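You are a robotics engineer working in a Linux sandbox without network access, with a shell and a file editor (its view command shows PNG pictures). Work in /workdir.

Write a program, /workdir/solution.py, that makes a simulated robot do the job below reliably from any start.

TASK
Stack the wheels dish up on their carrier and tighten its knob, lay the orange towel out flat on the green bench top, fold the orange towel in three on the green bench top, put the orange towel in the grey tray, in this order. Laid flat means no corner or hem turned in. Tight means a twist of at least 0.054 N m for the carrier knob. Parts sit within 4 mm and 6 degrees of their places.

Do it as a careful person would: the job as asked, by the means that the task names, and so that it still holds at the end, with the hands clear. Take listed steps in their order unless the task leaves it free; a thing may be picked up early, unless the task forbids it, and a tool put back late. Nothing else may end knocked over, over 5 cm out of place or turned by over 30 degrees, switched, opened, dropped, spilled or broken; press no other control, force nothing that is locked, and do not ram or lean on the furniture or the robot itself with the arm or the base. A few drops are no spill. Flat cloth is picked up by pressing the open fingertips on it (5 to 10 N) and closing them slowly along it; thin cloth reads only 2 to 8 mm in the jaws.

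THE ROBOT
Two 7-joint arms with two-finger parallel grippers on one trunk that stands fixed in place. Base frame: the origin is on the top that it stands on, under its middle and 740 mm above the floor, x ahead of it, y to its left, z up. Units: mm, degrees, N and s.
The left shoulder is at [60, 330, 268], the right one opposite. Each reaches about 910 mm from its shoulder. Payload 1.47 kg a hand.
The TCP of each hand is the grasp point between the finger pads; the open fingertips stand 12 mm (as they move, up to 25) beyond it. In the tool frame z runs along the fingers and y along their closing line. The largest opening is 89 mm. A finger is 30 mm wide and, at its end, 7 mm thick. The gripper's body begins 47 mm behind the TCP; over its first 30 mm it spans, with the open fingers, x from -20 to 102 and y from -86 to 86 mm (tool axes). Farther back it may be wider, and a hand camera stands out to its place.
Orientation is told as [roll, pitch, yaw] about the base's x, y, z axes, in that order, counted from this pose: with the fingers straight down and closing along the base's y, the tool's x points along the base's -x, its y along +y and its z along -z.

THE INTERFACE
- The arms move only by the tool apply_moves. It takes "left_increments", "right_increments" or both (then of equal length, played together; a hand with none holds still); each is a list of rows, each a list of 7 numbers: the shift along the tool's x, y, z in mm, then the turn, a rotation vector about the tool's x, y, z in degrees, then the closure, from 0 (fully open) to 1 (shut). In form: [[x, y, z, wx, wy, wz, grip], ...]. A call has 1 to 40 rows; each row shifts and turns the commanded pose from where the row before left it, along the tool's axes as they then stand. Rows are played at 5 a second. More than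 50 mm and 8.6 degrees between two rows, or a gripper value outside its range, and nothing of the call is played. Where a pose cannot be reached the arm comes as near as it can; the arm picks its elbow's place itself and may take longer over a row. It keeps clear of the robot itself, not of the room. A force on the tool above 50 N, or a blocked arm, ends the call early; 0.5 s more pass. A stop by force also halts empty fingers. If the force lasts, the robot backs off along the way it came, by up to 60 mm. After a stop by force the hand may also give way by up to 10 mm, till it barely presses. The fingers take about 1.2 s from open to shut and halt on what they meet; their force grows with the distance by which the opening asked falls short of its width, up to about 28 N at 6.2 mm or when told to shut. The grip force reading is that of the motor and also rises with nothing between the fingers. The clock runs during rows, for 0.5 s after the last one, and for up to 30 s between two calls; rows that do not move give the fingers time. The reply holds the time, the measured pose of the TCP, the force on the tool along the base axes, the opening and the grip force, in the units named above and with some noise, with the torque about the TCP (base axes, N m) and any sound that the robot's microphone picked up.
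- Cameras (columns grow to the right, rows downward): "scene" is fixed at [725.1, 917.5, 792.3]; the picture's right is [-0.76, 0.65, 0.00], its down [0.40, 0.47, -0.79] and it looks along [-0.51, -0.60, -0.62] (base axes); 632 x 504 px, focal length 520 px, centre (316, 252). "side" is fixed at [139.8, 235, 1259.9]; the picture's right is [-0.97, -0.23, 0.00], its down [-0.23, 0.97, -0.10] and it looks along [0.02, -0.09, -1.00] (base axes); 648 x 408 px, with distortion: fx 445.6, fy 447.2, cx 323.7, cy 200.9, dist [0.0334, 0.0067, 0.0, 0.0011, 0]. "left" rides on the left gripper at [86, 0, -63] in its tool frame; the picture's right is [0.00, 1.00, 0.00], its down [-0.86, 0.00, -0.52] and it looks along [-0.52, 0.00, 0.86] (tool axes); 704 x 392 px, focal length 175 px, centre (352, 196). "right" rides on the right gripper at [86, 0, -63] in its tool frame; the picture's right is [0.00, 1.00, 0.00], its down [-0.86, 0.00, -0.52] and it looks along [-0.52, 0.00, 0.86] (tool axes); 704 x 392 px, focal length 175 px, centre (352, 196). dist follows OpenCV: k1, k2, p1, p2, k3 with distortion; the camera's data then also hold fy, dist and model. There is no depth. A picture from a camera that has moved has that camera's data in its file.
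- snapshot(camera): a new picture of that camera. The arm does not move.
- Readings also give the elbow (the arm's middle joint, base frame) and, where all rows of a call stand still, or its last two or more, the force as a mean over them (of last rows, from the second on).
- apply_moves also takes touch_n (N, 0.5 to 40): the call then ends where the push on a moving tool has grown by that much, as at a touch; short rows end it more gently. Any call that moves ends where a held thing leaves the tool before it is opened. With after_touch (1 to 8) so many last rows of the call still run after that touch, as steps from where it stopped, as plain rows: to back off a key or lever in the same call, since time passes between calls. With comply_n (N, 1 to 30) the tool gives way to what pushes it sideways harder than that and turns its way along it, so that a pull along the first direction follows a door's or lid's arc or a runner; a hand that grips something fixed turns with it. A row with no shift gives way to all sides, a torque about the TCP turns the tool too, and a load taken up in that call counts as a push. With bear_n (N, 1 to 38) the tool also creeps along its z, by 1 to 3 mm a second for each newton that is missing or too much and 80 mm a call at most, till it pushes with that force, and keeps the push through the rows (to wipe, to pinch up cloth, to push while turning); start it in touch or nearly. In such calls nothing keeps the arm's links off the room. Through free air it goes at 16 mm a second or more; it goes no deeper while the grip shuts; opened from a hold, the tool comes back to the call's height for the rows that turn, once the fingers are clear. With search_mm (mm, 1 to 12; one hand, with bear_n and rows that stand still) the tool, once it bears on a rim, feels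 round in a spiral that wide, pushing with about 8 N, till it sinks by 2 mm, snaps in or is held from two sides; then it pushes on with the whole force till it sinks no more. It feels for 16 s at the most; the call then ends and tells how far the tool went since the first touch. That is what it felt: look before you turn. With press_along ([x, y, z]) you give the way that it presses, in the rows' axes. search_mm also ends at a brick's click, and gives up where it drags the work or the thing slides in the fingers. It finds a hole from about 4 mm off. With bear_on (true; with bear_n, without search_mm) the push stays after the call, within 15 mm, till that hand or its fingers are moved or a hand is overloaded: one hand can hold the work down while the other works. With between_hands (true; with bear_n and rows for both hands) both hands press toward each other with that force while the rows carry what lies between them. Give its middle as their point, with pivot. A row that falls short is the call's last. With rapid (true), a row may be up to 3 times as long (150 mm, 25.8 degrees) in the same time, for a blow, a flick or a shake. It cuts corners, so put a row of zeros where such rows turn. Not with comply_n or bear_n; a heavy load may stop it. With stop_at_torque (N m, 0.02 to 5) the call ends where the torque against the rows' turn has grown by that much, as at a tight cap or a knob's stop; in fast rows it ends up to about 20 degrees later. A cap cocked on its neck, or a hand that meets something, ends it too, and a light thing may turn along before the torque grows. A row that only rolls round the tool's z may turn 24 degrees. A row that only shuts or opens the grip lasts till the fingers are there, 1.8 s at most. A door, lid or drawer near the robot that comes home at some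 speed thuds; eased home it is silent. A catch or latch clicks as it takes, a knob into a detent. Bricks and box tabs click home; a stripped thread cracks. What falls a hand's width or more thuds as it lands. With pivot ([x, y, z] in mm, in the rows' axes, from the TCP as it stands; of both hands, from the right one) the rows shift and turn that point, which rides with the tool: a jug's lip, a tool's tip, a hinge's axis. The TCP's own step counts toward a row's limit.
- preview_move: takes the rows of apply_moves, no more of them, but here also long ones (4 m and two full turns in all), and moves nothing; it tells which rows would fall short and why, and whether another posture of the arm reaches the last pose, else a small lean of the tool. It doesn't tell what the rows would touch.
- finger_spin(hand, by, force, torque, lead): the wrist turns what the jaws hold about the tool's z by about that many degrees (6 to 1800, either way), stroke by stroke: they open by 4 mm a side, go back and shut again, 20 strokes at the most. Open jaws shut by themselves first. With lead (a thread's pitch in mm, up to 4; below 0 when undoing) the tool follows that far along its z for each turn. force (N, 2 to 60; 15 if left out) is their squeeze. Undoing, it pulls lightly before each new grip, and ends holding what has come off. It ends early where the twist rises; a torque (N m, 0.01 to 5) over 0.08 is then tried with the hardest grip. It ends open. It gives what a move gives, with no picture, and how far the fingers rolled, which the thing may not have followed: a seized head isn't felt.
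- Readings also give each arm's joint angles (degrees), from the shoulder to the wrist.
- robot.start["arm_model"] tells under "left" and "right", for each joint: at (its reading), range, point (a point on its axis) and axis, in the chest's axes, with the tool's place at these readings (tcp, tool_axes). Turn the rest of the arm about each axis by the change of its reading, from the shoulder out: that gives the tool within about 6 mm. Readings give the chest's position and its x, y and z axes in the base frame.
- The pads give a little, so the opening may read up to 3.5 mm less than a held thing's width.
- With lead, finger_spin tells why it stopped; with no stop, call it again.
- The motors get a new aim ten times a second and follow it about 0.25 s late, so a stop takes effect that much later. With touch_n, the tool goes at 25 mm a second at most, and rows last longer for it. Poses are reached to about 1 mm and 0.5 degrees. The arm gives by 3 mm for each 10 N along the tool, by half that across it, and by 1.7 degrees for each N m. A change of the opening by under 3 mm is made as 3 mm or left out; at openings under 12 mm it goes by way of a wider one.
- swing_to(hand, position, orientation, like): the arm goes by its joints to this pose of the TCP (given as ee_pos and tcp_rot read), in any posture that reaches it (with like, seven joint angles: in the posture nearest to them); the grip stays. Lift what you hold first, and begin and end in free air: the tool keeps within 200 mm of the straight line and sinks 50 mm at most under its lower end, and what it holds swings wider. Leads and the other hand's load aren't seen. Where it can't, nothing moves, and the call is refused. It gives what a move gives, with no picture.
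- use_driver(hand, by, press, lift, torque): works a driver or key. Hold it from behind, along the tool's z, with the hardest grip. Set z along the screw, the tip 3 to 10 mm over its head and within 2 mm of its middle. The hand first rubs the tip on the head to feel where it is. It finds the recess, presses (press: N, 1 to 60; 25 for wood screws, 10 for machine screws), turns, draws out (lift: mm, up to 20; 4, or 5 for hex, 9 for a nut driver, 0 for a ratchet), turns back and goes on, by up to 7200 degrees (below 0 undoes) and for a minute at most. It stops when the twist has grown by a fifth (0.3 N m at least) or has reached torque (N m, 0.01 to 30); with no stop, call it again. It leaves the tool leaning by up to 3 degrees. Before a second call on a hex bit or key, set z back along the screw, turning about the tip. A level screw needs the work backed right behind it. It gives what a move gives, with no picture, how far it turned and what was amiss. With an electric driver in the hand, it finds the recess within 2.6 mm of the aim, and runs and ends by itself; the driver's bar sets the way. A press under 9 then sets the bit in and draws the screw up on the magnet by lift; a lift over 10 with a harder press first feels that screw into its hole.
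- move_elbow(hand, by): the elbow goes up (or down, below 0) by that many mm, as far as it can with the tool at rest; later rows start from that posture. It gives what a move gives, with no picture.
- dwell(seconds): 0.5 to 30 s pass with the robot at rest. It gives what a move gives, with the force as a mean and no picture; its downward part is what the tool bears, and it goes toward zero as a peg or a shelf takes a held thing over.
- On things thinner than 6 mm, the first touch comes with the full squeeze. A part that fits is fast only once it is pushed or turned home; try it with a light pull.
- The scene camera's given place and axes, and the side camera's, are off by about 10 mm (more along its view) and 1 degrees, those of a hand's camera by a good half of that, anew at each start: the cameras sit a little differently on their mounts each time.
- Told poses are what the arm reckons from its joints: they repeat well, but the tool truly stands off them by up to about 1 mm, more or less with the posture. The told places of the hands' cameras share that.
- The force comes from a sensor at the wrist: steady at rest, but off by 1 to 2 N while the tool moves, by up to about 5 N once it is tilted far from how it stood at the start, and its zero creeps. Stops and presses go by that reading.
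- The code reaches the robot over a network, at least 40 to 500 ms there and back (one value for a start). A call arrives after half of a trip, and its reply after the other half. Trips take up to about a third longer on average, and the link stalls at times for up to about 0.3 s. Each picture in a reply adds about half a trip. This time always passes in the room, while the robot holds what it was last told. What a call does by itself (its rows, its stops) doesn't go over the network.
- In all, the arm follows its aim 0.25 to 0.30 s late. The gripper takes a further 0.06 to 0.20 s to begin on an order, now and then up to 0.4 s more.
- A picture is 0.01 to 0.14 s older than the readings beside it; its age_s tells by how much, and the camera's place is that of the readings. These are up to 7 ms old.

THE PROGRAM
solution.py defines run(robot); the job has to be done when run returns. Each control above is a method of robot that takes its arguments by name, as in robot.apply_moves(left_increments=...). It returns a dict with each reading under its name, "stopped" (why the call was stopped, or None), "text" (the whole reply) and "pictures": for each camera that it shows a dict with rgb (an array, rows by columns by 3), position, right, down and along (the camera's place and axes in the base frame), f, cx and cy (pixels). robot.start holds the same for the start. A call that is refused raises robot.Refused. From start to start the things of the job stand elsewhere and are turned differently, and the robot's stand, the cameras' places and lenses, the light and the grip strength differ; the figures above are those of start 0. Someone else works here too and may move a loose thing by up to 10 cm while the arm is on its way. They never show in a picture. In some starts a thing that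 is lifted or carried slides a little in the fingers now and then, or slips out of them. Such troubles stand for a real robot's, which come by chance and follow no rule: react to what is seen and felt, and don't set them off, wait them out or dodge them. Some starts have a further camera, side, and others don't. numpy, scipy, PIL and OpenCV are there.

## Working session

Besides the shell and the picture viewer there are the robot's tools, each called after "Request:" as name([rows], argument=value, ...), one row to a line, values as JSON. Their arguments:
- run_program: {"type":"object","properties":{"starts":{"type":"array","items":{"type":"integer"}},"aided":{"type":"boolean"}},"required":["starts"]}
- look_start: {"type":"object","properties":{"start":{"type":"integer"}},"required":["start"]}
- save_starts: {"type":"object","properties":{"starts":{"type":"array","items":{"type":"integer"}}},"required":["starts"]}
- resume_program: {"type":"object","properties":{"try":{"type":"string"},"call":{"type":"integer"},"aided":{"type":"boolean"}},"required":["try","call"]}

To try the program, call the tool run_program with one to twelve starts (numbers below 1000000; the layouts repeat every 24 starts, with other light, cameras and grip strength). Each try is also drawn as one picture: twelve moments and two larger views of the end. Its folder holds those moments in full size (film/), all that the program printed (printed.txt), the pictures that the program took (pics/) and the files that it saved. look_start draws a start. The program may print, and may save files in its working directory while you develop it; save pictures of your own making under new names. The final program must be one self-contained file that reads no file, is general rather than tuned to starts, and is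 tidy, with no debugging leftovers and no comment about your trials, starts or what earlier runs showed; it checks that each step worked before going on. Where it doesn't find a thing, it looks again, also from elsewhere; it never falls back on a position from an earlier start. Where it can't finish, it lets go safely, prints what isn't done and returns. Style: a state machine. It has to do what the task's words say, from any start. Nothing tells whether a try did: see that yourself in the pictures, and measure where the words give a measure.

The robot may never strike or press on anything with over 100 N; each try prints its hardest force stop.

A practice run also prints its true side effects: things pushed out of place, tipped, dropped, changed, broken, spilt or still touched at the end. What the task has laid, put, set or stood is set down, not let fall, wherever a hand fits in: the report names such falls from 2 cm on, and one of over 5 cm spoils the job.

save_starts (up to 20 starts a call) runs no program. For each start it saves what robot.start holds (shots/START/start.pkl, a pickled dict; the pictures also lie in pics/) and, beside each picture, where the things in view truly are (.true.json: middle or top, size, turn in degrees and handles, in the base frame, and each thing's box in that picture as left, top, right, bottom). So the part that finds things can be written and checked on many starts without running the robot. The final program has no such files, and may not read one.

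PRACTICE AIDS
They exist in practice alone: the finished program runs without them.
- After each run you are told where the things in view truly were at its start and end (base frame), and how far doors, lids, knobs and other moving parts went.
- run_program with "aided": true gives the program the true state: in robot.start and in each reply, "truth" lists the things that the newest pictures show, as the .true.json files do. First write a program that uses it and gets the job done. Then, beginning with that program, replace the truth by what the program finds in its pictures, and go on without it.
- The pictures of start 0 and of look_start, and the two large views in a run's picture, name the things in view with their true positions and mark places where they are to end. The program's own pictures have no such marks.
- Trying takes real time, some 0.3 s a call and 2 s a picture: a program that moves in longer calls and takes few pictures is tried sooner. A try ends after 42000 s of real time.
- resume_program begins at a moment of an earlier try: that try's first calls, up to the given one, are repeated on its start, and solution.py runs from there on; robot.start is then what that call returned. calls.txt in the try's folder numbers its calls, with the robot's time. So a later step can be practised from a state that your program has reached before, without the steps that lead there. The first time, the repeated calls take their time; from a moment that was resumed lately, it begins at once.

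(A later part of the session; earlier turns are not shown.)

Request:
run_program(starts=[288,289,290,291,292,293,294,295,296,297,298,299], aided=true)

```text
start 288: the program ran to its end; ended at 680 s after 317 calls; force stops 0; side effects: none; picture: runs/038_start288/film.png
truly, at the start (base frame, mm): wheel carrier middle [357.0, 259.0, 64.0], turned -33.0 degrees; dish wheel middle [477.0, 326.0, 13.0], turned -72.0 degrees; dish wheel middle [444.0, 480.0, 13.0], turned -39.0 degrees; dish wheel middle [180.0, 527.0, 13.0], turned -99.0 degrees; dish wheel middle [217.0, 365.0, 13.0], turned -43.0 degrees; carrier knob middle [368.0, 480.0, 9.0], turned 125.0 degrees; orange towel middle [328.0, -2.0, 16.0], its own corners [[314.0, -66.0, 1.0], [235.0, -38.0, 1.0], [436.0, 109.0, 1.0], [444.0, -60.0, 22.0]], 34% lying open; green bench top top [180.0, 80.0, 0.0], turned 90.0 degrees; grey tray top [319.0, -248.0, 4.0], turned 117.0 degrees; grey tray middle [319.0, -248.0, 13.0], turned 117.0 degrees
truly, at the end (base frame, mm): wheel carrier middle [355.0, 260.0, 64.0], turned -37.0 degrees; dish wheel middle [355.0, 260.0, 27.0], turned -91.0 degrees; dish wheel middle [355.0, 260.0, 79.0], turned -38.0 degrees; dish wheel middle [355.0, 260.0, 105.0], turned -103.0 degrees; dish wheel middle [355.0, 260.0, 53.0], turned -42.0 degrees; carrier knob middle [355.0, 260.0, 126.0], turned -137.0 degrees; orange towel middle [302.0, -267.0, 9.0], its own corners [[171.0, -276.0, 5.0], [390.0, -165.0, 21.0], [442.0, -255.0, 5.0], [224.0, -371.0, 5.0]], 33% lying open; green bench top top [180.0, 80.0, 0.0], turned 90.0 degrees; grey tray top [305.0, -253.0, 4.0], turned 116.0 degrees

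start 289: the program ran to its end; ended at 970 s after 413 calls; force stops 0; side effects: none; picture: runs/038_start289/film.png
truly, at the start (base frame, mm): wheel carrier middle [231.0, -99.0, 64.0], turned -47.0 degrees; dish wheel middle [333.0, 155.0, 13.0], turned 85.0 degrees; dish wheel middle [434.0, 123.0, 13.0], turned -82.0 degrees; dish wheel middle [215.0, 229.0, 13.0], turned -97.0 degrees; dish wheel middle [295.0, 25.0, 13.0], turned 66.0 degrees; carrier knob middle [103.0, 29.0, 9.0], turned -46.0 degrees; orange towel middle [263.0, -284.0, 16.0], its own corners [[250.0, -377.0, 1.0], [193.0, -308.0, 1.0], [409.0, -216.0, 1.0], [299.0, -373.0, 1.0]], 32% lying open; green bench top top [180.0, -220.0, 0.0], turned 90.0 degrees; grey tray top [206.0, -526.0, 4.0], turned 98.0 degrees; grey tray middle [206.0, -526.0, 13.0], turned 98.0 degrees
truly, at the end (base frame, mm): wheel carrier middle [231.0, -99.0, 64.0], turned -59.0 degrees; dish wheel middle [231.0, -99.0, 53.0], turned 63.0 degrees; dish wheel middle [231.0, -98.0, 79.0], turned 4.0 degrees; dish wheel middle [231.0, -98.0, 105.0], turned -108.0 degrees; dish wheel middle [231.0, -98.0, 27.0], turned 11.0 degrees; carrier knob middle [231.0, -99.0, 126.0], turned 164.0 degrees; orange towel middle [206.0, -520.0, 9.0], its own corners [[94.0, -447.0, 5.0], [333.0, -477.0, 24.0], [331.0, -563.0, 5.0], [81.0, -590.0, 5.0]], 35% lying open; green bench top top [180.0, -220.0, 0.0], turned 90.0 degrees; grey tray top [206.0, -526.0, 4.0], turned 98.0 degrees; grey tray middle [206.0, -526.0, 13.0], turned 98.0 degrees

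start 290: the program ran to its end; ended at 601 s after 301 calls; force stops 0; side effects: none; picture: runs/038_start290/film.png
truly, at the start (base frame, mm): wheel carrier middle [387.0, -47.0, 64.0], turned 82.0 degrees; dish wheel middle [108.0, -89.0, 13.0], turned -41.0 degrees; dish wheel middle [446.0, 171.0, 13.0], turned -5.0 degrees; dish wheel middle [131.0, 227.0, 13.0], turned -3.0 degrees; dish wheel middle [239.0, 14.0, 13.0], turned -43.0 degrees; carrier knob middle [147.0, 54.0, 9.0], turned 6.0 degrees; orange towel middle [294.0, -280.0, 18.0], its own corners [[283.0, -377.0, 1.0], [204.0, -323.0, 1.0], [411.0, -152.0, 1.0], [433.0, -330.0, 1.0]], 37% lying open; green bench top top [180.0, -220.0, 0.0], turned 90.0 degrees; grey tray top [219.0, -614.0, 4.0], turned 71.0 degrees; grey tray middle [219.0, -614.0, 13.0], turned 71.0 degrees
truly, at the end (base frame, mm): wheel carrier middle [388.0, -47.0, 64.0], turned 58.0 degrees; dish wheel middle [388.0, -48.0, 79.0], turned -66.0 degrees; dish wheel middle [388.0, -47.0, 53.0], turned -31.0 degrees; dish wheel middle [388.0, -47.0, 105.0], turned -27.0 degrees; dish wheel middle [387.0, -48.0, 27.0], turned -101.0 degrees; carrier knob middle [388.0, -47.0, 126.0], turned -149.0 degrees; orange towel middle [229.0, -614.0, 9.0], its own corners [[289.0, -682.0, 5.0], [99.0, -645.0, 5.0], [122.0, -530.0, 10.0], [362.0, -601.0, 8.0]], 32% lying open; green bench top top [180.0, -220.0, 0.0], turned 90.0 degrees; grey tray top [221.0, -614.0, 4.0], turned 71.0 degrees; grey tray middle [221.0, -614.0, 13.0], turned 71.0 degrees

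start 291: the program ran to its end; ended at 585 s after 265 calls; force stops 0; side effects: none; picture: runs/038_start291/film.png
truly, at the start (base frame, mm): wheel carrier middle [136.0, 75.0, 64.0], turned 125.0 degrees; dish wheel middle [290.0, -54.0, 13.0], turned -165.0 degrees; dish wheel middle [440.0, 162.0, 13.0], turned 128.0 degrees; dish wheel middle [336.0, 91.0, 13.0], turned -127.0 degrees; dish wheel middle [218.0, 235.0, 13.0], turned -35.0 degrees; carrier knob middle [103.0, -84.0, 9.0], turned 60.0 degrees; orange towel middle [332.0, -292.0, 14.0], its own corners [[269.0, -350.0, 1.0], [234.0, -283.0, 1.0], [490.0, -277.0, 3.0], [382.0, -424.0, 1.0]], 42% lying open; green bench top top [180.0, -220.0, 0.0], turned 90.0 degrees; grey tray top [286.0, -557.0, 4.0], turned 69.0 degrees; grey tray middle [286.0, -557.0, 13.0], turned 69.0 degrees
truly, at the end (base frame, mm): wheel carrier middle [136.0, 74.0, 64.0], turned 105.0 degrees; dish wheel middle [136.0, 74.0, 79.0], turned -170.0 degrees; dish wheel middle [136.0, 74.0, 105.0], turned 106.0 degrees; dish wheel middle [136.0, 75.0, 53.0], turned -147.0 degrees; dish wheel middle [136.0, 74.0, 27.0], turned -39.0 degrees; carrier knob middle [136.0, 74.0, 126.0], turned -152.0 degrees; orange towel middle [295.0, -556.0, 8.0], its own corners [[404.0, -641.0, 5.0], [164.0, -565.0, 24.0], [186.0, -468.0, 5.0], [425.0, -549.0, 5.0]], 34% lying open; green bench top top [180.0, -220.0, 0.0], turned 90.0 degrees; grey tray top [286.0, -557.0, 4.0], turned 69.0 degrees; grey tray middle [286.0, -557.0, 13.0], turned 69.0 degrees

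start 292: the program ran to its end; ended at 827 s after 371 calls; force stops 0; side effects: none; picture: runs/038_start292/film.png
truly, at the start (base frame, mm): wheel carrier middle [255.0, -54.0, 64.0], turned 163.0 degrees; dish wheel middle [375.0, -88.0, 13.0], turned 176.0 degrees; dish wheel middle [414.0, 238.0, 13.0], turned 67.0 degrees; dish wheel middle [114.0, -20.0, 13.0], turned 115.0 degrees; dish wheel middle [382.0, 45.0, 13.0], turned 124.0 degrees; carrier knob middle [497.0, 39.0, 9.0], turned 114.0 degrees; orange towel middle [309.0, -283.0, 18.0], its own corners [[263.0, -345.0, 1.0], [210.0, -261.0, 1.0], [409.0, -270.0, 1.0], [319.0, -315.0, 6.0]], 30% lying open; green bench top top [180.0, -220.0, 0.0], turned 90.0 degrees; grey tray top [194.0, -545.0, 4.0], turned 95.0 degrees; grey tray middle [194.0, -545.0, 13.0], turned 95.0 degrees
truly, at the end (base frame, mm): wheel carrier middle [238.0, -103.0, 64.0], turned 151.0 degrees; dish wheel middle [238.0, -103.0, 53.0], turned 163.0 degrees; dish wheel middle [238.0, -103.0, 79.0], turned 58.0 degrees; dish wheel middle [238.0, -103.0, 105.0], turned 100.0 degrees; dish wheel middle [238.0, -103.0, 27.0], turned 90.0 degrees; carrier knob middle [238.0, -103.0, 126.0], turned -172.0 degrees; orange towel middle [196.0, -545.0, 9.0], its own corners [[62.0, -528.0, 18.0], [307.0, -472.0, 6.0], [316.0, -578.0, 5.0], [75.0, -616.0, 7.0]], 34% lying open; green bench top top [180.0, -220.0, 0.0], turned 90.0 degrees; grey tray top [194.0, -544.0, 4.0], turned 95.0 degrees; grey tray middle [194.0, -544.0, 13.0], turned 95.0 degrees

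start 293: the program ran to its end; ended at 632 s after 314 calls; force stops 0; side effects: none; picture: runs/038_start293/film.png
truly, at the start (base frame, mm): wheel carrier middle [421.0, 409.0, 64.0], turned -72.0 degrees; dish wheel middle [337.0, 256.0, 13.0], turned 129.0 degrees; dish wheel middle [221.0, 279.0, 13.0], turned 64.0 degrees; dish wheel middle [182.0, 510.0, 13.0], turned 72.0 degrees; dish wheel middle [312.0, 375.0, 13.0], turned -167.0 degrees; carrier knob middle [88.0, 449.0, 9.0], turned -161.0 degrees; orange towel middle [314.0, 24.0, 16.0], its own corners [[259.0, -72.0, 1.0], [225.0, 41.0, 1.0], [433.0, 25.0, 2.0], [372.0, -93.0, 12.0]], 36% lying open; green bench top top [180.0, 80.0, 0.0], turned 90.0 degrees; grey tray top [326.0, -213.0, 4.0], turned 78.0 degrees; grey tray middle [326.0, -213.0, 13.0], turned 78.0 degrees
truly, at the end (base frame, mm): wheel carrier middle [357.0, 454.0, 64.0], turned -92.0 degrees; dish wheel middle [357.0, 454.0, 27.0], turned 139.0 degrees; dish wheel middle [358.0, 454.0, 105.0], turned 46.0 degrees; dish wheel middle [358.0, 454.0, 79.0], turned 53.0 degrees; dish wheel middle [358.0, 454.0, 53.0], turned 174.0 degrees; carrier knob middle [357.0, 454.0, 126.0], turned -5.0 degrees; orange towel middle [305.0, -210.0, 7.0], its own corners [[414.0, -293.0, 9.0], [170.0, -240.0, 15.0], [193.0, -127.0, 5.0], [441.0, -177.0, 5.0]], 35% lying open; green bench top top [180.0, 80.0, 0.0], turned 90.0 degrees; grey tray top [326.0, -213.0, 4.0], turned 78.0 degrees

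start 294: the program ran to its end; ended at 515 s after 238 calls; force stops 0; side effects: none; picture: runs/038_start294/film.png
truly, at the start (base frame, mm): wheel carrier middle [316.0, -64.0, 64.0], turned 119.0 degrees; dish wheel middle [203.0, -95.0, 13.0], turned -18.0 degrees; dish wheel middle [483.0, 16.0, 13.0], turned -170.0 degrees; dish wheel middle [454.0, 152.0, 13.0], turned 39.0 degrees; dish wheel middle [293.0, 79.0, 13.0], turned 39.0 degrees; carrier knob middle [249.0, 165.0, 9.0], turned -73.0 degrees; orange towel middle [316.0, -301.0, 17.0], its own corners [[248.0, -391.0, 1.0], [211.0, -280.0, 1.0], [451.0, -271.0, 3.0], [395.0, -421.0, 1.0]], 40% lying open; green bench top top [180.0, -220.0, 0.0], turned 90.0 degrees; grey tray top [223.0, -555.0, 4.0], turned 104.0 degrees; grey tray middle [223.0, -555.0, 13.0], turned 104.0 degrees
truly, at the end (base frame, mm): wheel carrier middle [316.0, -63.0, 64.0], turned 105.0 degrees; dish wheel middle [317.0, -63.0, 27.0], turned -33.0 degrees; dish wheel middle [317.0, -63.0, 79.0], turned 176.0 degrees; dish wheel middle [317.0, -63.0, 105.0], turned 25.0 degrees; dish wheel middle [317.0, -63.0, 53.0], turned 24.0 degrees; carrier knob middle [316.0, -63.0, 126.0], turned 142.0 degrees; orange towel middle [211.0, -552.0, 9.0], its own corners [[349.0, -574.0, 5.0], [101.0, -624.0, 14.0], [69.0, -538.0, 10.0], [314.0, -478.0, 5.0]], 34% lying open; green bench top top [180.0, -220.0, 0.0], turned 90.0 degrees; grey tray top [223.0, -555.0, 4.0], turned 104.0 degrees; grey tray middle [223.0, -555.0, 13.0], turned 104.0 degrees

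start 295: the program ran to its end; ended at 534 s after 256 calls; force stops 0; side effects: none; picture: runs/038_start295/film.png
truly, at the start (base frame, mm): wheel carrier middle [419.0, 278.0, 64.0], turned 156.0 degrees; dish wheel middle [319.0, 76.0, 13.0], turned 172.0 degrees; dish wheel middle [163.0, 77.0, 13.0], turned 6.0 degrees; dish wheel middle [258.0, 315.0, 13.0], turned -42.0 degrees; dish wheel middle [229.0, 216.0, 13.0], turned 127.0 degrees; carrier knob middle [441.0, 116.0, 9.0], turned 95.0 degrees; orange towel middle [344.0, -176.0, 13.0], its own corners [[296.0, -246.0, 1.0], [262.0, -158.0, 1.0], [496.0, -143.0, 4.0], [399.0, -209.0, 9.0]], 38% lying open; green bench top top [180.0, -120.0, 0.0], turned 90.0 degrees; grey tray top [315.0, -448.0, 4.0], turned 116.0 degrees; grey tray middle [315.0, -448.0, 13.0], turned 116.0 degrees
truly, at the end (base frame, mm): wheel carrier middle [419.0, 278.0, 64.0], turned 156.0 degrees; dish wheel middle [419.0, 277.0, 79.0], turned 172.0 degrees; dish wheel middle [419.0, 278.0, 105.0], turned 6.0 degrees; dish wheel middle [418.0, 278.0, 27.0], turned -43.0 degrees; dish wheel middle [419.0, 278.0, 53.0], turned 127.0 degrees; carrier knob middle [419.0, 278.0, 126.0], turned -31.0 degrees; orange towel middle [326.0, -445.0, 8.0], its own corners [[187.0, -439.0, 5.0], [424.0, -352.0, 12.0], [454.0, -426.0, 5.0], [238.0, -550.0, 5.0]], 35% lying open; green bench top top [180.0, -120.0, 0.0], turned 90.0 degrees; grey tray top [337.0, -442.0, 4.0], turned 116.0 degrees; grey tray middle [337.0, -442.0, 13.0], turned 116.0 degrees

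start 296: the program ran to its end; ended at 638 s after 358 calls; force stops 0; side effects: none; picture: runs/038_start296/film.png
truly, at the start (base frame, mm): wheel carrier middle [385.0, 269.0, 64.0], turned 102.0 degrees; dish wheel middle [173.0, 243.0, 13.0], turned -146.0 degrees; dish wheel middle [397.0, 411.0, 13.0], turned -78.0 degrees; dish wheel middle [203.0, 357.0, 13.0], turned 71.0 degrees; dish wheel middle [274.0, 103.0, 13.0], turned -97.0 degrees; carrier knob middle [153.0, 171.0, 9.0], turned -180.0 degrees; orange towel middle [339.0, -73.0, 14.0], its own corners [[258.0, -155.0, 4.0], [234.0, -62.0, 1.0], [480.0, -51.0, 1.0], [414.0, -189.0, 1.0]], 43% lying open; green bench top top [180.0, -20.0, 0.0], turned 90.0 degrees; grey tray top [332.0, -366.0, 4.0], turned 82.0 degrees; grey tray middle [332.0, -366.0, 13.0], turned 82.0 degrees
truly, at the end (base frame, mm): wheel carrier middle [344.0, 342.0, 64.0], turned 94.0 degrees; dish wheel middle [345.0, 341.0, 105.0], turned -146.0 degrees; dish wheel middle [345.0, 341.0, 27.0], turned -82.0 degrees; dish wheel middle [345.0, 342.0, 53.0], turned 70.0 degrees; dish wheel middle [345.0, 341.0, 79.0], turned -97.0 degrees; carrier knob middle [344.0, 342.0, 126.0], turned 38.0 degrees; orange towel middle [302.0, -355.0, 10.0], its own corners [[177.0, -328.0, 5.0], [419.0, -306.0, 14.0], [435.0, -385.0, 5.0], [192.0, -393.0, 5.0]], 35% lying open; green bench top top [180.0, -20.0, 0.0], turned 90.0 degrees; grey tray top [332.0, -366.0, 4.0], turned 82.0 degrees; grey tray middle [332.0, -366.0, 13.0], turned 82.0 degrees

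start 297: the program ran to its end; ended at 794 s after 364 calls; force stops 0; side effects: none; picture: runs/038_start297/film.png
truly, at the start (base frame, mm): wheel carrier middle [344.0, 340.0, 64.0], turned -38.0 degrees; dish wheel middle [314.0, 104.0, 13.0], turned -18.0 degrees; dish wheel middle [501.0, 162.0, 13.0], turned -23.0 degrees; dish wheel middle [461.0, 73.0, 13.0], turned 79.0 degrees; dish wheel middle [215.0, 207.0, 13.0], turned 64.0 degrees; carrier knob middle [248.0, 19.0, 9.0], turned 81.0 degrees; orange towel middle [301.0, -174.0, 16.0], its own corners [[257.0, -247.0, 1.0], [229.0, -150.0, 1.0], [427.0, -162.0, 1.0], [375.0, -291.0, 1.0]], 37% lying open; green bench top top [180.0, -120.0, 0.0], turned 90.0 degrees; grey tray top [303.0, -460.0, 4.0], turned 77.0 degrees; grey tray middle [303.0, -460.0, 13.0], turned 77.0 degrees
truly, at the end (base frame, mm): wheel carrier middle [344.0, 341.0, 64.0], turned -76.0 degrees; dish wheel middle [345.0, 341.0, 79.0], turned -55.0 degrees; dish wheel middle [345.0, 341.0, 53.0], turned -61.0 degrees; dish wheel middle [345.0, 341.0, 105.0], turned 40.0 degrees; dish wheel middle [345.0, 341.0, 27.0], turned 38.0 degrees; carrier knob middle [344.0, 341.0, 126.0], turned -50.0 degrees; orange towel middle [309.0, -460.0, 8.0], its own corners [[425.0, -528.0, 21.0], [175.0, -487.0, 9.0], [205.0, -385.0, 6.0], [449.0, -437.0, 5.0]], 34% lying open; green bench top top [180.0, -120.0, 0.0], turned 90.0 degrees; grey tray top [303.0, -460.0, 4.0], turned 77.0 degrees; grey tray middle [303.0, -460.0, 13.0], turned 77.0 degrees

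start 298: the program ran to its end; ended at 569 s after 255 calls; force stops 0; side effects: none; picture: runs/038_start298/film.png
truly, at the start (base frame, mm): wheel carrier middle [314.0, -74.0, 64.0], turned 18.0 degrees; dish wheel middle [460.0, -14.0, 13.0], turned -151.0 degrees; dish wheel middle [161.0, 174.0, 13.0], turned -10.0 degrees; dish wheel middle [311.0, 78.0, 13.0], turned -50.0 degrees; dish wheel middle [83.0, 80.0, 13.0], turned 122.0 degrees; carrier knob middle [406.0, 182.0, 9.0], turned -40.0 degrees; orange towel middle [340.0, -302.0, 17.0], its own corners [[316.0, -372.0, 1.0], [247.0, -277.0, 1.0], [495.0, -272.0, 1.0], [403.0, -429.0, 14.0]], 36% lying open; green bench top top [180.0, -220.0, 0.0], turned 90.0 degrees; grey tray top [308.0, -615.0, 4.0], turned 111.0 degrees; grey tray middle [308.0, -615.0, 13.0], turned 111.0 degrees
truly, at the end (base frame, mm): wheel carrier middle [314.0, -73.0, 64.0], turned -91.0 degrees; dish wheel middle [314.0, -74.0, 53.0], turned 100.0 degrees; dish wheel middle [314.0, -74.0, 79.0], turned -117.0 degrees; dish wheel middle [314.0, -74.0, 27.0], turned -159.0 degrees; dish wheel middle [314.0, -74.0, 105.0], turned 14.0 degrees; carrier knob middle [314.0, -73.0, 126.0], turned -69.0 degrees; orange towel middle [299.0, -624.0, 8.0], its own corners [[166.0, -632.0, 6.0], [395.0, -532.0, 15.0], [437.0, -606.0, 5.0], [211.0, -722.0, 5.0]], 34% lying open; green bench top top [180.0, -220.0, 0.0], turned 90.0 degrees; grey tray top [306.0, -616.0, 4.0], turned 111.0 degrees; grey tray middle [306.0, -616.0, 13.0], turned 111.0 degrees

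start 299: the program ran to its end; ended at 646 s after 327 calls; force stops 0; side effects: none; picture: runs/038_start299/film.png
truly, at the start (base frame, mm): wheel carrier middle [249.0, 117.0, 64.0], turned 16.0 degrees; dish wheel middle [402.0, -63.0, 13.0], turned -66.0 degrees; dish wheel middle [501.0, -50.0, 13.0], turned -68.0 degrees; dish wheel middle [407.0, 137.0, 13.0], turned -153.0 degrees; dish wheel middle [153.0, -79.0, 13.0], turned -120.0 degrees; carrier knob middle [401.0, 17.0, 9.0], turned 52.0 degrees; orange towel middle [350.0, -311.0, 13.0], its own corners [[299.0, -372.0, 1.0], [263.0, -274.0, 1.0], [523.0, -273.0, 1.0], [393.0, -444.0, 1.0]], 44% lying open; green bench top top [180.0, -220.0, 0.0], turned 90.0 degrees; grey tray top [220.0, -606.0, 4.0], turned 68.0 degrees; grey tray middle [220.0, -606.0, 13.0], turned 68.0 degrees
truly, at the end (base frame, mm): wheel carrier middle [249.0, 116.0, 64.0], turned -65.0 degrees; dish wheel middle [249.0, 116.0, 79.0], turned -146.0 degrees; dish wheel middle [249.0, 116.0, 105.0], turned -148.0 degrees; dish wheel middle [249.0, 116.0, 27.0], turned 127.0 degrees; dish wheel middle [249.0, 116.0, 53.0], turned 160.0 degrees; carrier knob middle [249.0, 116.0, 126.0], turned -162.0 degrees; orange towel middle [231.0, -600.0, 9.0], its own corners [[134.0, -507.0, 22.0], [364.0, -595.0, 19.0], [309.0, -690.0, 5.0], [101.0, -569.0, 5.0]], 35% lying open; green bench top top [180.0, -220.0, 0.0], turned 90.0 degrees; grey tray top [220.0, -606.0, 4.0], turned 68.0 degrees; grey tray middle [220.0, -606.0, 13.0], turned 68.0 degrees
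```

```bash
cd /workdir; python3 dev/tale.py 038 288 289 290 291 292 293 294 295 296 297 298 299 | fold -w 230; for s in 288 289 290 291 292 293 294 295 296 297 298 299; do grep -v '^DEV' runs/038_start$s/log.txt | cut -c1-140 | sed "s/^/$s /"; done; python3 dev/traypics.py 038
```

```text
288 {BRING_OVER_ROD: stopped in row 8 (left hand): the held thing left the } @342.5 34 |#179 s285 71 |#195 74 |#205 s173 94 (8) d45 96 (5) d40 96 (0) FOLD#263 32 261x119 SC#279 w9.9 31 253x121 SC#296 w6.1 w6.1 STOW#305 259x128 33 
{The job is done.}
289 {BRING_OVER_ROD: stopped in row 6 (left hand): the held thing left the } {BRING_OVER_ROD: stopped in row 17 (left hand): the held thing left the} @544.2 32 |#242 s187 77 |#264 78 |#273 s213 94 (27) d40 97 (0) FOLD#317 33 261x1
21 SC#328 w8.8 30 252x123 SC#342 w4.4 31 252x123 SC#354 w6.8 w5.2 31 259x127 SC#367 w10.0 31 248x129 SC#378 w8.8 30 248x124 SC#389 w7.6 w7.6 STOW#399 264x142 35 {The job is done.}
290 {THREAD_WHEEL: the wheel slipped out} @331.6 36 |#182 s207 95 (7) d45 97 (-2) FOLD#231 33 265x118 SC#241 w8.8 33 262x119 SC#255 w5.6 31 256x119 SC#265 w10.8 31 258x119 SC#274 w6.8 w6.4 STOW#282 257x127 32 {The job is done.}
291 @310.9 42 |#165 s188 83 |#180 s221 97 (0) d45 98 (-2) FOLD#209 33 261x120 SC#220 w10.9 31 258x120 SC#235 w7.7 w7.0 STOW#244 264x125 33 {The job is done.}
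292 {BRING_OVER_ROD: stopped in row 13 (left hand): the held thing left the} {PICK_PART: the wheel is not where it was} @449.2 31 |#216 s191 72 |#237 s225 93 (13) d45 96 (-2) FOLD#278 32 261x117 SC#291 w10.0 31 256x116 SC#310 w11.
6 31 254x116 SC#322 w10.4 30 255x116 SC#334 w9.6 29 237x126 SC#347 w7.2 w6.8 STOW#356 268x131 34 {The job is done.}
293 @351.6 37 |#182 s191 96 (-1) d20 98 (6) d45 98 (0) FOLD#254 33 262x118 SC#271 w10.0 32 261x119 SC#283 w6.4 w4.8 32 258x119 SC#294 w6.4 w6.0 STOW#302 266x125 34 {The job is done.}
294 @270.4 39 |#145 s226 96 (14) d25 98 (-1) FOLD#199 33 260x119 SC#215 w7.1 w6.9 STOW#226 271x128 34 {The job is done.}
295 @262.8 37 |#148 s192 82 |#168 s216 93 (14) d45 97 (5) d45 98 (-1) FOLD#214 33 262x118 SC#231 w7.6 w7.6 STOW#243 265x127 34 {The job is done.}
296 @254.0 43 |#155 s178 85 (33) d45 87 (42) d25 87 (41) |#214 s225 96 (2) d45 97 (-1) FOLD#254 35 276x125 SC#268 w6.5 w4.3 34 265x125 SC#283 w10.5 34 265x127 SC#294 w4.0 33 266x127 SC#304 w12.4 33 261x130 SC#315 w7.1 w5.6 33 258x
133 SC#327 w5.6 32 257x132 SC#338 w5.9 w5.9 STOW#347 269x140 36 {The job is done.}
297 @305.6 38 |#162 s200 90 (21) d45 92 (23) |#204 miss 91 (23) |#226 s263 90 (10) |#244 s307 94 (1) |#272 s221 94 (10) d45 97 (0) FOLD#302 32 260x117 SC#311 w5.2 30 252x116 SC#323 w11.2 30 252x116 SC#332 w5.6 29 248x120 SC#343 w6
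.8 w6.5 STOW#352 267x125 33 {The job is done.}
298 @292.5 36 |#143 s206 95 (10) d45 97 (0) d45 98 (-3) FOLD#209 32 257x118 SC#222 w9.9 31 256x118 SC#235 w6.3 w6.0 STOW#244 261x127 33 {The job is done.}
299 @282.9 43 |#164 s187 93 (12) d30 97 (6) d30 97 (6) d45 98 (-2) FOLD#260 33 260x119 SC#275 w10.8 31 256x118 SC#293 w8.9 31 254x118 SC#305 w6.8 w6.5 STOW#314 259x135 35 {The job is done.}
288 BRING_OVER_ROD: stopped in row 8 (left hand): the held thing left the tool; the commanded pose is now the measured one
288 The job is done.
289 BRING_OVER_ROD: stopped in row 6 (left hand): the held thing left the tool; the commanded pose is now the measured one
289 BRING_OVER_ROD: stopped in row 17 (left hand): the held thing left the tool; the commanded pose is now the measured one
289 The job is done.
290 THREAD_WHEEL: the wheel slipped out
290 The job is done.
291 The job is done.
292 BRING_OVER_ROD: stopped in row 13 (left hand): the held thing left the tool; the commanded pose is now the measured one
292 PICK_PART: the wheel is not where it was
292 The job is done.
293 The job is done.
294 The job is done.
295 The job is done.
296 The job is done.
297 The job is done.
298 The job is done.
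299 The job is done.
```

View /workdir/tmp/a.png

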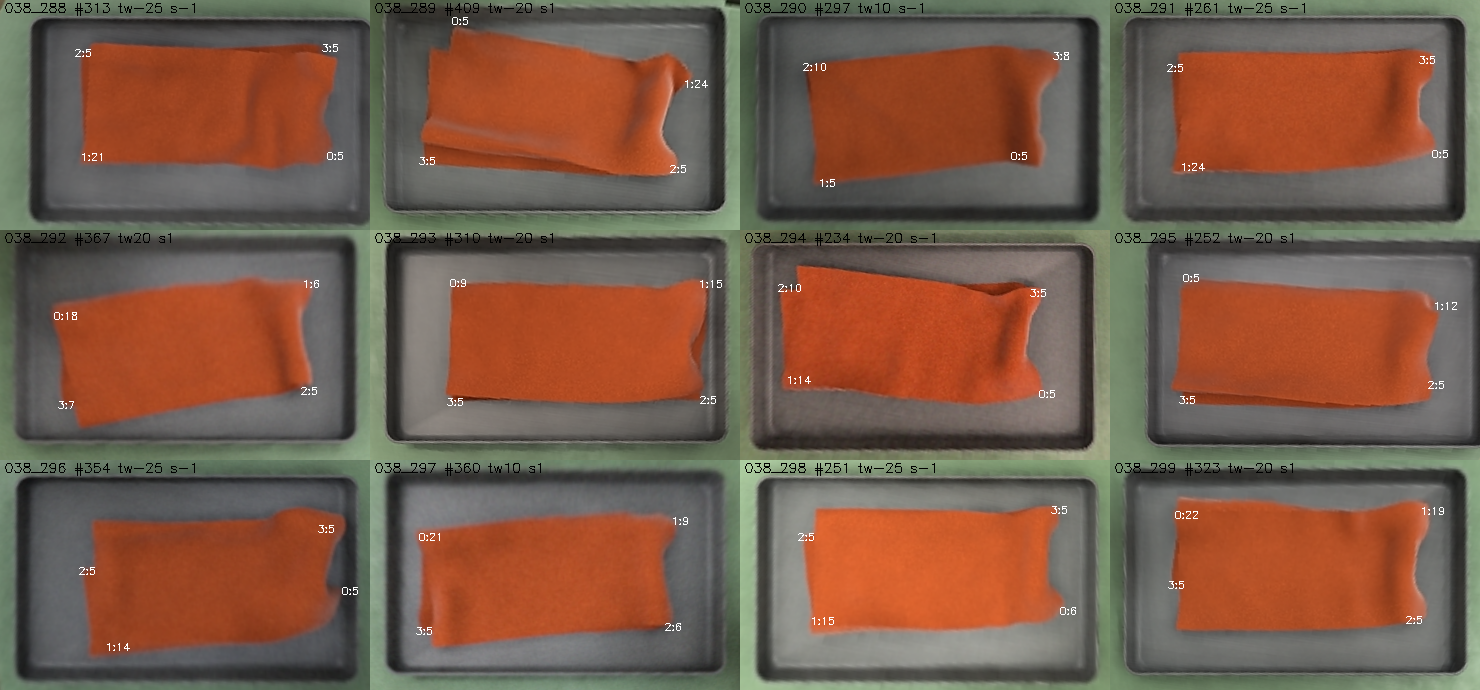

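```bash
cd /workdir; cat src/d_wheels.py
```

```text
# ------------------------------------------------------------------------- the wheels and knob

class State(Enum):
    SURVEY = auto()
    CHECK_CARRIER = auto()
    RETRIEVE_WHEEL = auto()
    PICK_PART = auto()
    TURN_OVER = auto()
    SET_ASIDE = auto()
    BRING_OVER_ROD = auto()
    THREAD_WHEEL = auto()
    TAKE_OFF_WHEEL = auto()
    START_KNOB = auto()
    TIGHTEN_KNOB = auto()
    CHECK_TOWEL = auto()
    LIFT_TOWEL = auto()
    REGAIN_TOWEL = auto()
    LAY_TOWEL = auto()
    SMOOTH_TOWEL = auto()
    BRUSH_CORNER = auto()
    FOLD_TOWEL = auto()
    SCOOP_TOWEL = auto()
    STOW_TOWEL = auto()
    CHECK_TRAY = auto()
    FREE_HANDS = auto()
    DONE = auto()


# A kind of part: its size, where its middle lies in the jaws, and how wide they open round it.
Part = namedtuple("Part", "name radius height offset opening mask")
WHEEL = Part("wheel", WHEEL_RADIUS, WHEEL_HEIGHT, (-1.0, 0.0, 18.5), OPEN, View.hub_mask)
KNOB = Part("knob", KNOB_RADIUS, KNOB_HEIGHT, (0.0, 0.0, 20.0), 62.0, View.knob_mask)
Grasp = namedtuple("Grasp", "part hand tilt")

ROD_CLEARING_TILT = 22.0  # lets the rod pass the palm while the lower two wheels go down
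ANY_TILT = (0.0, 11.0, -12.0, ROD_CLEARING_TILT, -25.0, 32.0)
BORE_LEVEL = ROD_TOP - 22.0  # of a wheel's underside, when the rod has passed its hollow back and meets the dish
KNOB_TORQUE = 0.08
KNOB_GRIP_LEVEL = STACK_TOP + 32.0  # keeps the fingertips off the top wheel
THREAD_TURNS = 6.3
TURNING_TILTS = np.linspace(-52.0, 33.0, 5)

# A loose part that is not upright: by how many quarter turns, and the bearing of its axis if that is known.
Toppled = namedtuple("Toppled", "part place quarters axis", defaults=(None,))


def grasp_offset(grasp):
    """Where the part's middle lies in the tool frame; a steep grasp keeps the fingertips off the bench."""
    part, slant = grasp.part, math.radians(abs(grasp.tilt))
    deepest = (part.height / 2 - 2.5 - 15.0 * math.sin(slant)) / math.cos(slant)
    return part.offset[:2] + (max(part.offset[2], tip_length(2 * part.radius) - deepest),)


def grasp_pose(grasp, place, bottom, heading):
    """The pose(s) that hold the part level over the place, with its underside at the given height."""
    middle = at_height(place, bottom + grasp.part.height / 2)
    return pose_holding(middle, grasp_offset(grasp), heading, compass(heading) * grasp.tilt)


def quarter_turn(part, place, heading, is_lying):
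    """The poses that tip a part a quarter turn about the closing line, held by the corners of the fingertips."""
    flat, slant = part.height / 2, math.radians(-TURNING_TILTS[0])
    before, after = (part.radius, flat) if is_lying else (flat, part.radius)
    to_corner = min((before - 2.5 - 3.5 * math.cos(slant)) / math.sin(slant), 15.0)
    offset = (to_corner - 15.0, 0.0, tip_length(2 * part.radius) - 3.5)
    heights = (before, *[part.radius + 12.0] * 3, after + 6.0)
    return np.stack([pose_holding(at_height(place, z), offset, heading, compass(heading) * tilt)
                     for z, tilt in zip(heights, TURNING_TILTS)])


def attempt_key(grasp, place):
    return (grasp, *np.round(place / 40.0))


class CarrierWork:
    """The states that stack the wheels and screw the knob down."""

    def __init__(self, cell):
        self.cell, self.arms = cell, cell.arms
        self.grasp = self.picked_at = self.toppled = None
        self.attempts = Counter()  # of each grasp at each place, since the last part went on
        self.knob_is_on = self.knob_is_tight = False

    # Planning.

    def best_heading(self, grasp, place, bottoms):
        """(room, heading) for holding the part over the place at each of the heights."""
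        headings = azimuth(grasp.hand, place) + HEADINGS
        present = self.arms.aim[grasp.hand][3]
        headings[np.abs(headings - present).argmin()] = np.clip(present, headings[0], headings[-1])
        poses = np.stack([grasp_pose(grasp, place, bottom, headings) for bottom in bottoms])
        blocks = self.cell.blocks(but=place)
        room = Body(grasp.hand, poses, grasp.part.opening).room(blocks).min(0)
        score = np.minimum(room, 24.0) - 0.02 * np.abs(headings - present)
        if self.cell.towel is not None:
            heap = Block(self.cell.towel, 140.0, 60.0)
            score += 0.1 * np.minimum(heap.distance(point_on(poses[0], CAMERA)) - 30.0, 0.0)
        return room[score.argmax()], headings[score.argmax()]

    def pick_heading(self, grasp, place):
        return self.best_heading(grasp, place, (0.0, 50.0))

    def seat(self):
        return FOOT_HEIGHT + self.cell.stacked * WHEEL_HEIGHT

    def rod_heading(self, grasp):
        return self.best_heading(grasp, self.cell.carrier, (self.seat(), ROD_TOP + 20.0))

    def plan_turn(self, toppled):
        """(room, hand, heading) for turning a part over where it lies; the wrist swings best across the arm."""
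        options = []
        for hand in HANDS:
            headings = azimuth(hand, toppled.place) + HEADINGS
            poses = np.concatenate([quarter_turn(toppled.part, toppled.place, headings, is_lying) for is_lying in (False, True)])
            room = Body(hand, poses, toppled.part.opening).room(self.cell.blocks(but=toppled.place)).min(0)
            room -= np.maximum(60.0 - np.abs(HEADINGS), 0.0)
            if toppled.axis is not None:
                room -= np.maximum(np.abs(wrap(headings - toppled.axis, 180.0)) - 15.0, 0.0)
            if self.cell.towel is not None:
                room = np.minimum(room, length(point_on(poses[-1], CAMERA)[:, :2] - self.cell.towel) - 120.0)
            score = np.minimum(room, 6.0) - 0.1 * np.abs(np.abs(HEADINGS) - 105.0)
            score -= 0.02 * abs(length(toppled.place - SHOULDER[hand][:2]) - 450.0)
            options.append((score.max(), room[score.argmax()], hand, headings[score.argmax()]))
        return max(options)[1:]

    def tilts_for_rod(self):
        if self.cell.stacked == WHEEL_COUNT:
            return (0.0,)
        return (ROD_CLEARING_TILT,) if self.cell.stacked < 2 else ANY_TILT[:-1]

    def choose_spot(self):
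        """A free spot where the held part can be set down, and taken up again for the rod."""
        cell, part = self.cell, self.grasp.part
        onward = max((Grasp(part, hand, tilt) for hand in HANDS for tilt in self.tilts_for_rod()),
                     key=lambda grasp: self.rod_heading(grasp)[0])
        spots = level_grid((130.0, -260.0), (471.0, 521.0), 20.0, 0.0).reshape(-1, 3)[:, :2]
        free = cell.clearance(spots)
        if cell.towel is not None:
            free = np.minimum(free, length(spots - cell.towel) - 140.0)
        reach = np.maximum(*[np.abs(length(spots - SHOULDER[grasp.hand][:2]) - 450.0) for grasp in (self.grasp, onward)])
        merit = np.minimum(free, 85.0) - 0.03 * length(spots - MID_BENCH) - 0.5 * np.maximum(reach - 190.0, 0.0)

        def room(spot):
            turning = self.plan_turn(self.toppled._replace(place=spot, axis=None))[0] + 5.0 if self.toppled else math.inf
            return min(self.pick_heading(self.grasp, spot)[0], self.pick_heading(onward, spot)[0], turning, 10.0)

        return max(spots[np.argsort(-merit)[:15]], key=room)

    def choose_grasp(self):
        """(grasp, place, whether the part can go to the rod in that grasp)."""
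        part, places = (KNOB, [self.cell.knob]) if self.cell.stacked == WHEEL_COUNT else (WHEEL, self.cell.wheels)
        grasps = [Grasp(part, hand, tilt) for hand in HANDS for tilt in ANY_TILT]
        at_rod = {grasp: self.rod_heading(grasp)[0] for grasp in grasps if grasp.tilt in self.tilts_for_rod()}
        enough = min(max(at_rod.values()) - 1.0, 6.0)
        options = []
        for grasp in grasps:
            for place in places:
                room = self.pick_heading(grasp, place)[0]
                direct = at_rod.get(grasp, -math.inf) >= enough and room >= 4.0
                score = (100.0 * direct + min(room, at_rod[grasp] if direct else room, 20.0) - 0.1 * abs(grasp.tilt)
                         - 0.01 * length(place - self.cell.carrier) - 0.005 * length(place - self.arms.aim[grasp.hand][:2])
                         - 60.0 * max(self.attempts[attempt_key(grasp, place)] - 1, 0))
                options += [(score, grasp, place, direct)] * int(room > -12.0)
        if not options:
            raise Setback(f"the {part.name} is out of reach")
        return max(options, key=lambda option: option[0])[1:]

    def stray_grasps(self, middle, axes):
        """(merit, grasp, pose) for the best heading of each grasp, turned to the attitude of a stray wheel."""
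        blocks = self.cell.blocks() + [Block(middle[:2], 500.0, -4.0)]
        for hand, tilt, turn in product(HANDS, ANY_TILT, (axes, axes * (1, -1, -1))):
            grasp, ahead = Grasp(WHEEL, hand, tilt), azimuth(hand, middle)
            poses = np.array([pose_of(middle + turn @ pose[:3], turn @ axes_of(pose))
                              for pose in grasp_pose(grasp, (0.0, 0.0), -WHEEL_HEIGHT / 2, np.arange(0.0, 360.0, 10.0))])
            poses[:, 3] = ahead + wrap(poses[:, 3] - ahead)
            room = Body(hand, np.stack([poses, backed_off(poses, 45.0)]), OPEN).room(blocks).min(0)
            lean = length(poses[:, 4:])
            merit = (np.minimum(room, 10.0) + 4.0 * np.minimum(room, 0.0) - 0.3 * lean - 3.0 * np.maximum(lean - 62.0, 0.0)
                     - 0.1 * np.abs(poses[:, 4:] @ compass(ahead)) - 15.0 * self.attempts[attempt_key(grasp, middle[:2])])
            yield merit.max(), grasp, poses[merit.argmax()]

    # Sensing.

    def holds_part(self):
        grasp = self.grasp
        least = grasp and (grasp.part.height if self.toppled else 2 * grasp.part.radius)
        return bool(grasp) and self.arms.holds(grasp.hand) and least - 5.0 < self.arms.width(grasp.hand) < 2 * grasp.part.radius + 5.0

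    def place_in_jaws(self, view):
        """The pixel in the middle of the held part's coloured face."""
        face = point_on(self.arms.pose(self.grasp.hand), np.add(grasp_offset(self.grasp), (0, 0, -10)))
        return patch_middle(self.grasp.part.mask(view), view.project(face))

    def underside(self):
        return point_on(self.arms.pose(self.grasp.hand), grasp_offset(self.grasp))[2] - self.grasp.part.height / 2

    def lower_to(self, bottom, step, force):
        hand = self.grasp.hand
        drop = self.underside() - bottom + self.arms.aim[hand][2] - self.arms.pose(hand)[2]
        return self.arms.move(hand, raised(self.arms.aim[hand], -drop), step=step, touch_n=force)

    def find_rod(self, level):
        """Dab the part down at places round the aim until it sinks past this level, with the rod in its bore."""
        hand, tip_level = self.grasp.hand, level
        over = raised(self.arms.aim[hand], max(level + 5.0 - self.underside(), 1.0))
        near, far = compass(np.arange(0.0, 720.0, 144.0)), compass(np.arange(30.0, 360.0, 45.0))
        for offset in [(0.0, 0.0), *(1.3 * near), *(2.4 * far), (0.0, 0.0)]:
            self.arms.move(hand, shifted(over, offset))
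            touched = self.lower_to(level - 9.0, 1.5, 5.0)
            print("DEV dab", self.underside().round(1))
            if not self.holds_part() or self.grasp.part is KNOB and not touched:
                return False
            if self.underside() < tip_level - 2.5:
                return True
            tip_level = np.clip(self.underside(), tip_level, level + 2.0)
        return False

    def let_go(self, rise):
        hand, opening = self.grasp.hand, min(2 * self.grasp.part.radius + 22.0, OPEN)
        self.arms.move(hand, self.arms.aim[hand], raised(self.arms.aim[hand], rise), opening=opening, step=25.0)

    # States.

    def check_carrier(self):
        cell = self.cell
        view = cell.look_down_on([cell.carrier], 205.0, hands=[self.grasp.hand] if self.grasp else HANDS)
        if not cell.see_carrier(view):
            raise Setback("the carrier is not where it was")
        self.knob_is_on = any(ring_share(view, view.knob_mask(), cell.carrier, 10.0, STACK_TOP + KNOB_HEIGHT + rise) > 0.7
                              for rise in (0.0, 8.0)) and cell.stacked == WHEEL_COUNT
        if self.knob_is_on:
            return State.CHECK_TOWEL if self.knob_is_tight else State.TIGHTEN_KNOB
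        cell.stacked, self.knob_is_tight = count_stack(view, cell.carrier), False
        if cell.stacked + len(cell.wheels) < WHEEL_COUNT and cell.strays:
            return State.RETRIEVE_WHEEL
        if cell.stacked < WHEEL_COUNT and not cell.wheels:
            raise Setback("no loose wheel is in view")
        if cell.stacked == WHEEL_COUNT and cell.knob is None:
            raise Setback("the knob is not in view")
        return State.PICK_PART

    def retrieve_wheel(self):
        """Take up a wheel that has fallen on its edge or onto something, so as to set it down level."""
        cell, arms = self.cell, self.arms
        stray = cell.see_stray(cell.strays.pop(0))
        if stray is None:
            return State.CHECK_CARRIER
        merit, self.grasp, pose = max(self.stray_grasps(*stray), key=lambda option: option[0])
        print("DEV retrieve", round(merit), self.grasp[1:], pose.round())
        if merit < -80.0:
            raise Setback("the fallen wheel is out of reach")
        hand, self.toppled = self.grasp.hand, None
        self.attempts[attempt_key(self.grasp, stray[0][:2])] += 1
        cell.go({hand: raised(backed_off(pose, 45.0), 60.0)}, opening=OPEN)
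        arms.settle(hand, backed_off(pose, 45.0))
        arms.move(hand, backed_off(arms.aim[hand], -45.0), step=5.0, touch_n=4.0)
        arms.grip(hand, 0.0)
        arms.move(hand, raised(backed_off(arms.aim[hand], 10.0), 15.0), raised(backed_off(pose, 20.0), 110.0), step=12.0)
        return State.SET_ASIDE

    def pick_part(self):
        cell, arms = self.cell, self.arms
        grasp, place, direct = self.choose_grasp()
        part, hand = grasp.part, grasp.hand
        heading = self.pick_heading(grasp, place)[1]
        self.attempts[attempt_key(grasp, place)] += 1
        cell.go({hand: grasp_pose(grasp, place, 42.0, heading)}, opening=part.opening)
        seen, quarters = (cell.see_wheel if part is WHEEL else cell.see_knob)(hand, place)
        if length(seen - place) > 9.0:
            return State.PICK_PART
        axis = self.toppled.axis if self.toppled and quarters == 1 else None
        self.toppled = Toppled(part, seen, quarters, axis) if quarters else None
        if self.toppled and (part is WHEEL or grasp.tilt == 0.0) and self.plan_turn(self.toppled)[0] > 0.0:
            return State.TURN_OVER
        self.grasp, pose = grasp, grasp_pose(grasp, seen, 0.0, heading)
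        arms.settle(hand, raised(pose, 24.0))
        if arms.move(hand, raised(arms.aim[hand], -24.0), step=5.0, touch_n=4.0):
            arms.move(hand, raised(pose, 42.0))
            return State.PICK_PART
        arms.grip(hand, 0.0)
        if not self.holds_part():
            self.let_go(42.0)
            return State.PICK_PART
        self.picked_at = self.place_in_jaws(cell.look(hand))
        cell.forget(seen)
        arms.move(hand, raised(pose, 50.0), step=20.0)
        return State.BRING_OVER_ROD if direct and not self.toppled else State.SET_ASIDE

    def turn_over(self):
        """Tip a toppled part on by quarter turns, setting it down between the open jaws after each."""
        arms, (part, place, quarters, _) = self.arms, self.toppled
        _, hand, heading = self.plan_turn(self.toppled)
        self.grasp, self.toppled = Grasp(part, hand, 0.0), None
        turns = [quarter_turn(part, place, heading, is_lying) for is_lying in (False, True)[-quarters:]]
        print("DEV turn", hand, round(heading - azimuth(hand, place)), quarters, place.round())
        self.cell.go({hand: raised(turns[0][0], 45.0)}, opening=part.opening)
        self.attempts.clear()
        for poses in turns:
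            arms.settle(hand, raised(poses[0], 30.0 if poses is turns[0] else 8.0))
            arms.move(hand, raised(arms.aim[hand], poses[0][2] - arms.pose(hand)[2]), step=4.0, touch_n=4.0)
            arms.grip(hand, 0.0)
            print("DEV turn width", arms.width(hand))
            if not self.holds_part():
                self.toppled = Toppled(part, place, 1, heading + 90.0)
                break
            if arms.move(hand, raised(poses[0], 12.0), *poses[1:], step=10.0, turn=6.0):
                break
            arms.move(hand, raised(poses[-1], -9.0), step=1.5, touch_n=3.0)
            arms.move(hand, arms.aim[hand], raised(poses[2], -6.0), opening=2 * part.radius + 14.0)
        arms.move(hand, arms.aim[hand], raised(arms.aim[hand], 50.0), opening=part.opening, step=25.0)
        return State.CHECK_CARRIER

    def set_aside(self):
        """Set the part down, to take it up anew."""
        if not self.holds_part():
            raise Setback(f"the {self.grasp.part.name} slipped out")
        cell, grasp, spot = self.cell, self.grasp, self.choose_spot()
        cell.go({grasp.hand: grasp_pose(grasp, spot, 45.0, self.pick_heading(grasp, spot)[1])}, load=grasp.part.radius)
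        self.lower_to(12.0, 5.0, 6.0)
        self.lower_to(-8.0, 2.0, 3.0)
        self.let_go(60.0)
        if grasp.part is WHEEL:
            cell.wheels.append(spot)
        else:
            cell.knob = spot
        self.toppled = None
        return State.CHECK_CARRIER

    def bring_over_rod(self):
        if not self.holds_part():
            raise Setback(f"the {self.grasp.part.name} slipped out")
        cell, grasp = self.cell, self.grasp
        expected, heading = cell.carrier, self.rod_heading(grasp)[1]
        cell.go({grasp.hand: grasp_pose(grasp, expected, ROD_TOP + 24.0, heading)}, load=grasp.part.radius)
        view = cell.look(grasp.hand)
        slid = length(self.place_in_jaws(view) - self.picked_at)
        print("DEV slid", slid, self.picked_at)
        if slid > 3.0 + 0.5 * len(self.attempts) ** 1.5 or not cell.see_carrier(view):
            return State.SET_ASIDE
        if length(cell.carrier - expected) > 9.0:
            return State.BRING_OVER_ROD
        self.arms.settle(grasp.hand, grasp_pose(grasp, cell.carrier, ROD_TOP + 5.0, heading))
        return State.THREAD_WHEEL if grasp.part is WHEEL else State.START_KNOB

    def thread_wheel(self):
        """Lower the wheel down the rod, and push only with the rod in its bore. It is let go a hair above
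        its seat, since a tyre that is pressed on the stack may spring askew."""
        cell, arms, hand, seat = self.cell, self.arms, self.grasp.hand, self.seat()
        over_rod = arms.aim[hand][2] + 19.0
        is_on = not self.lower_to(BORE_LEVEL - 9.0, 3.0, 4.0) or self.holds_part() and self.find_rod(BORE_LEVEL)
        for force in (10.0, 14.0, 18.0, 22.0):
            if is_on and self.holds_part() and self.underside() > seat + 8.0:
                self.lower_to(seat + 5.0, 5.0, force)
        if is_on and self.holds_part() and self.lower_to(seat + 2.5, 1.5, 4.0):
            arms.move(hand, raised(arms.aim[hand], 2.0))
        if not self.holds_part():
            self.let_go(over_rod - arms.aim[hand][2])
            raise Setback("the wheel slipped out")
        print("DEV seat", round(self.underside() - seat, 1))
        if not is_on or self.underside() > seat + 12.0:
            arms.move(hand, raised(arms.aim[hand], over_rod - arms.aim[hand][2]), step=10.0)
            return State.SET_ASIDE
        self.let_go(over_rod - arms.aim[hand][2])
        self.attempts.clear()
        view = cell.look(hand)
        if cell.see_carrier(view) and hangs_askew(view, cell.carrier, cell.stacked + 1):
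            return State.TAKE_OFF_WHEEL
        return State.CHECK_CARRIER

    def take_off_wheel(self):
        """Draw the wheel that hangs askew off the rod again."""
        arms, hand = self.arms, self.grasp.hand
        over_rod = arms.aim[hand]
        arms.grip(hand, WHEEL.opening)
        self.lower_to(self.seat() + 6.0, 5.0, 4.0)
        arms.grip(hand, 0.0)
        arms.move(hand, over_rod, step=5.0)
        return State.SET_ASIDE

    def start_knob(self):
        """Set the knob on the rod and run it most of the way down, in long strokes of the wrist."""
        arms, hand = self.arms, self.grasp.hand
        last, first = self.stroke_range(hand, arms.aim[hand])
        self.roll_to(first, arms.aim[hand][2])
        if not self.find_rod(ROD_TOP):
            arms.move(hand, raised(arms.aim[hand], 32.0))
            return State.SET_ASIDE
        to_turn = 360.0 * (THREAD_TURNS - 0.5)
        while True:
            stroke = min(first - last, to_turn)
            to_turn -= stroke
            stopped = self.roll_to(first - stroke, arms.aim[hand][2] - THREAD_PITCH * stroke / 360.0,
                                   stop_at_torque=2.0 * KNOB_TORQUE)
            arms.grip(hand, 2 * KNOB_RADIUS + 15.0)
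            if stopped or min(stroke, to_turn) < 45.0:
                return State.TIGHTEN_KNOB
            self.roll_to(first, max(arms.aim[hand][2], KNOB_GRIP_LEVEL))
            arms.grip(hand, 0.0)
            if not self.holds_part():
                self.let_go(40.0)
                raise Setback("the knob came off the rod")

    def tighten_knob(self):
        cell, arms = self.cell, self.arms
        self.grasp = self.grasp if self.grasp and self.grasp.part is KNOB else max(
            (Grasp(KNOB, hand, 0.0) for hand in HANDS), key=lambda grasp: self.rod_heading(grasp)[0])
        hand = self.grasp.hand
        if length(arms.aim[hand][:2] - cell.carrier) > 4.0 or self.underside() > ROD_TOP + 10.0:
            over = grasp_pose(self.grasp, cell.carrier, ROD_TOP + 30.0, self.rod_heading(self.grasp)[1])
            cell.go({hand: over}, opening=KNOB.opening)
            arms.settle(hand, over)
            self.lower_to(STACK_TOP + 3.0, 5.0, 4.0)
        self.roll_to(np.mean(self.stroke_range(hand, arms.aim[hand])), KNOB_GRIP_LEVEL)
        reply = cell.robot.finger_spin(hand=hand, by=900, force=15, torque=KNOB_TORQUE, lead=THREAD_PITCH)
        arms.take_over(reply, hand)
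        self.knob_is_tight = "twist" in (reply["stopped"] or "")
        self.let_go(40.0)
        return State.CHECK_CARRIER

    def stroke_range(self, hand, pose):
        """The least and greatest heading to which the upright hand can roll freely at this pose."""
        turns = np.arange(-360.0, 361.0, 6.0)
        poses = np.tile(pose, (len(turns), 1))
        poses[:, 3] += turns
        room = Body(hand, poses, 2 * KNOB_RADIUS + 15.0).room(self.cell.blocks(but=self.cell.carrier))
        barred = turns[room < min(room[len(turns) // 2] - 10.0, 8.0)]
        return pose[3] + barred[barred < 0].max() + 6.0, pose[3] + barred[barred > 0].min() - 6.0

    def roll_to(self, heading, z, **options):
        pose = self.arms.aim[self.grasp.hand].copy()
        pose[2:4] = z, heading
        return self.arms.move(self.grasp.hand, pose, turn=23.0, rapid=True, **options)
```

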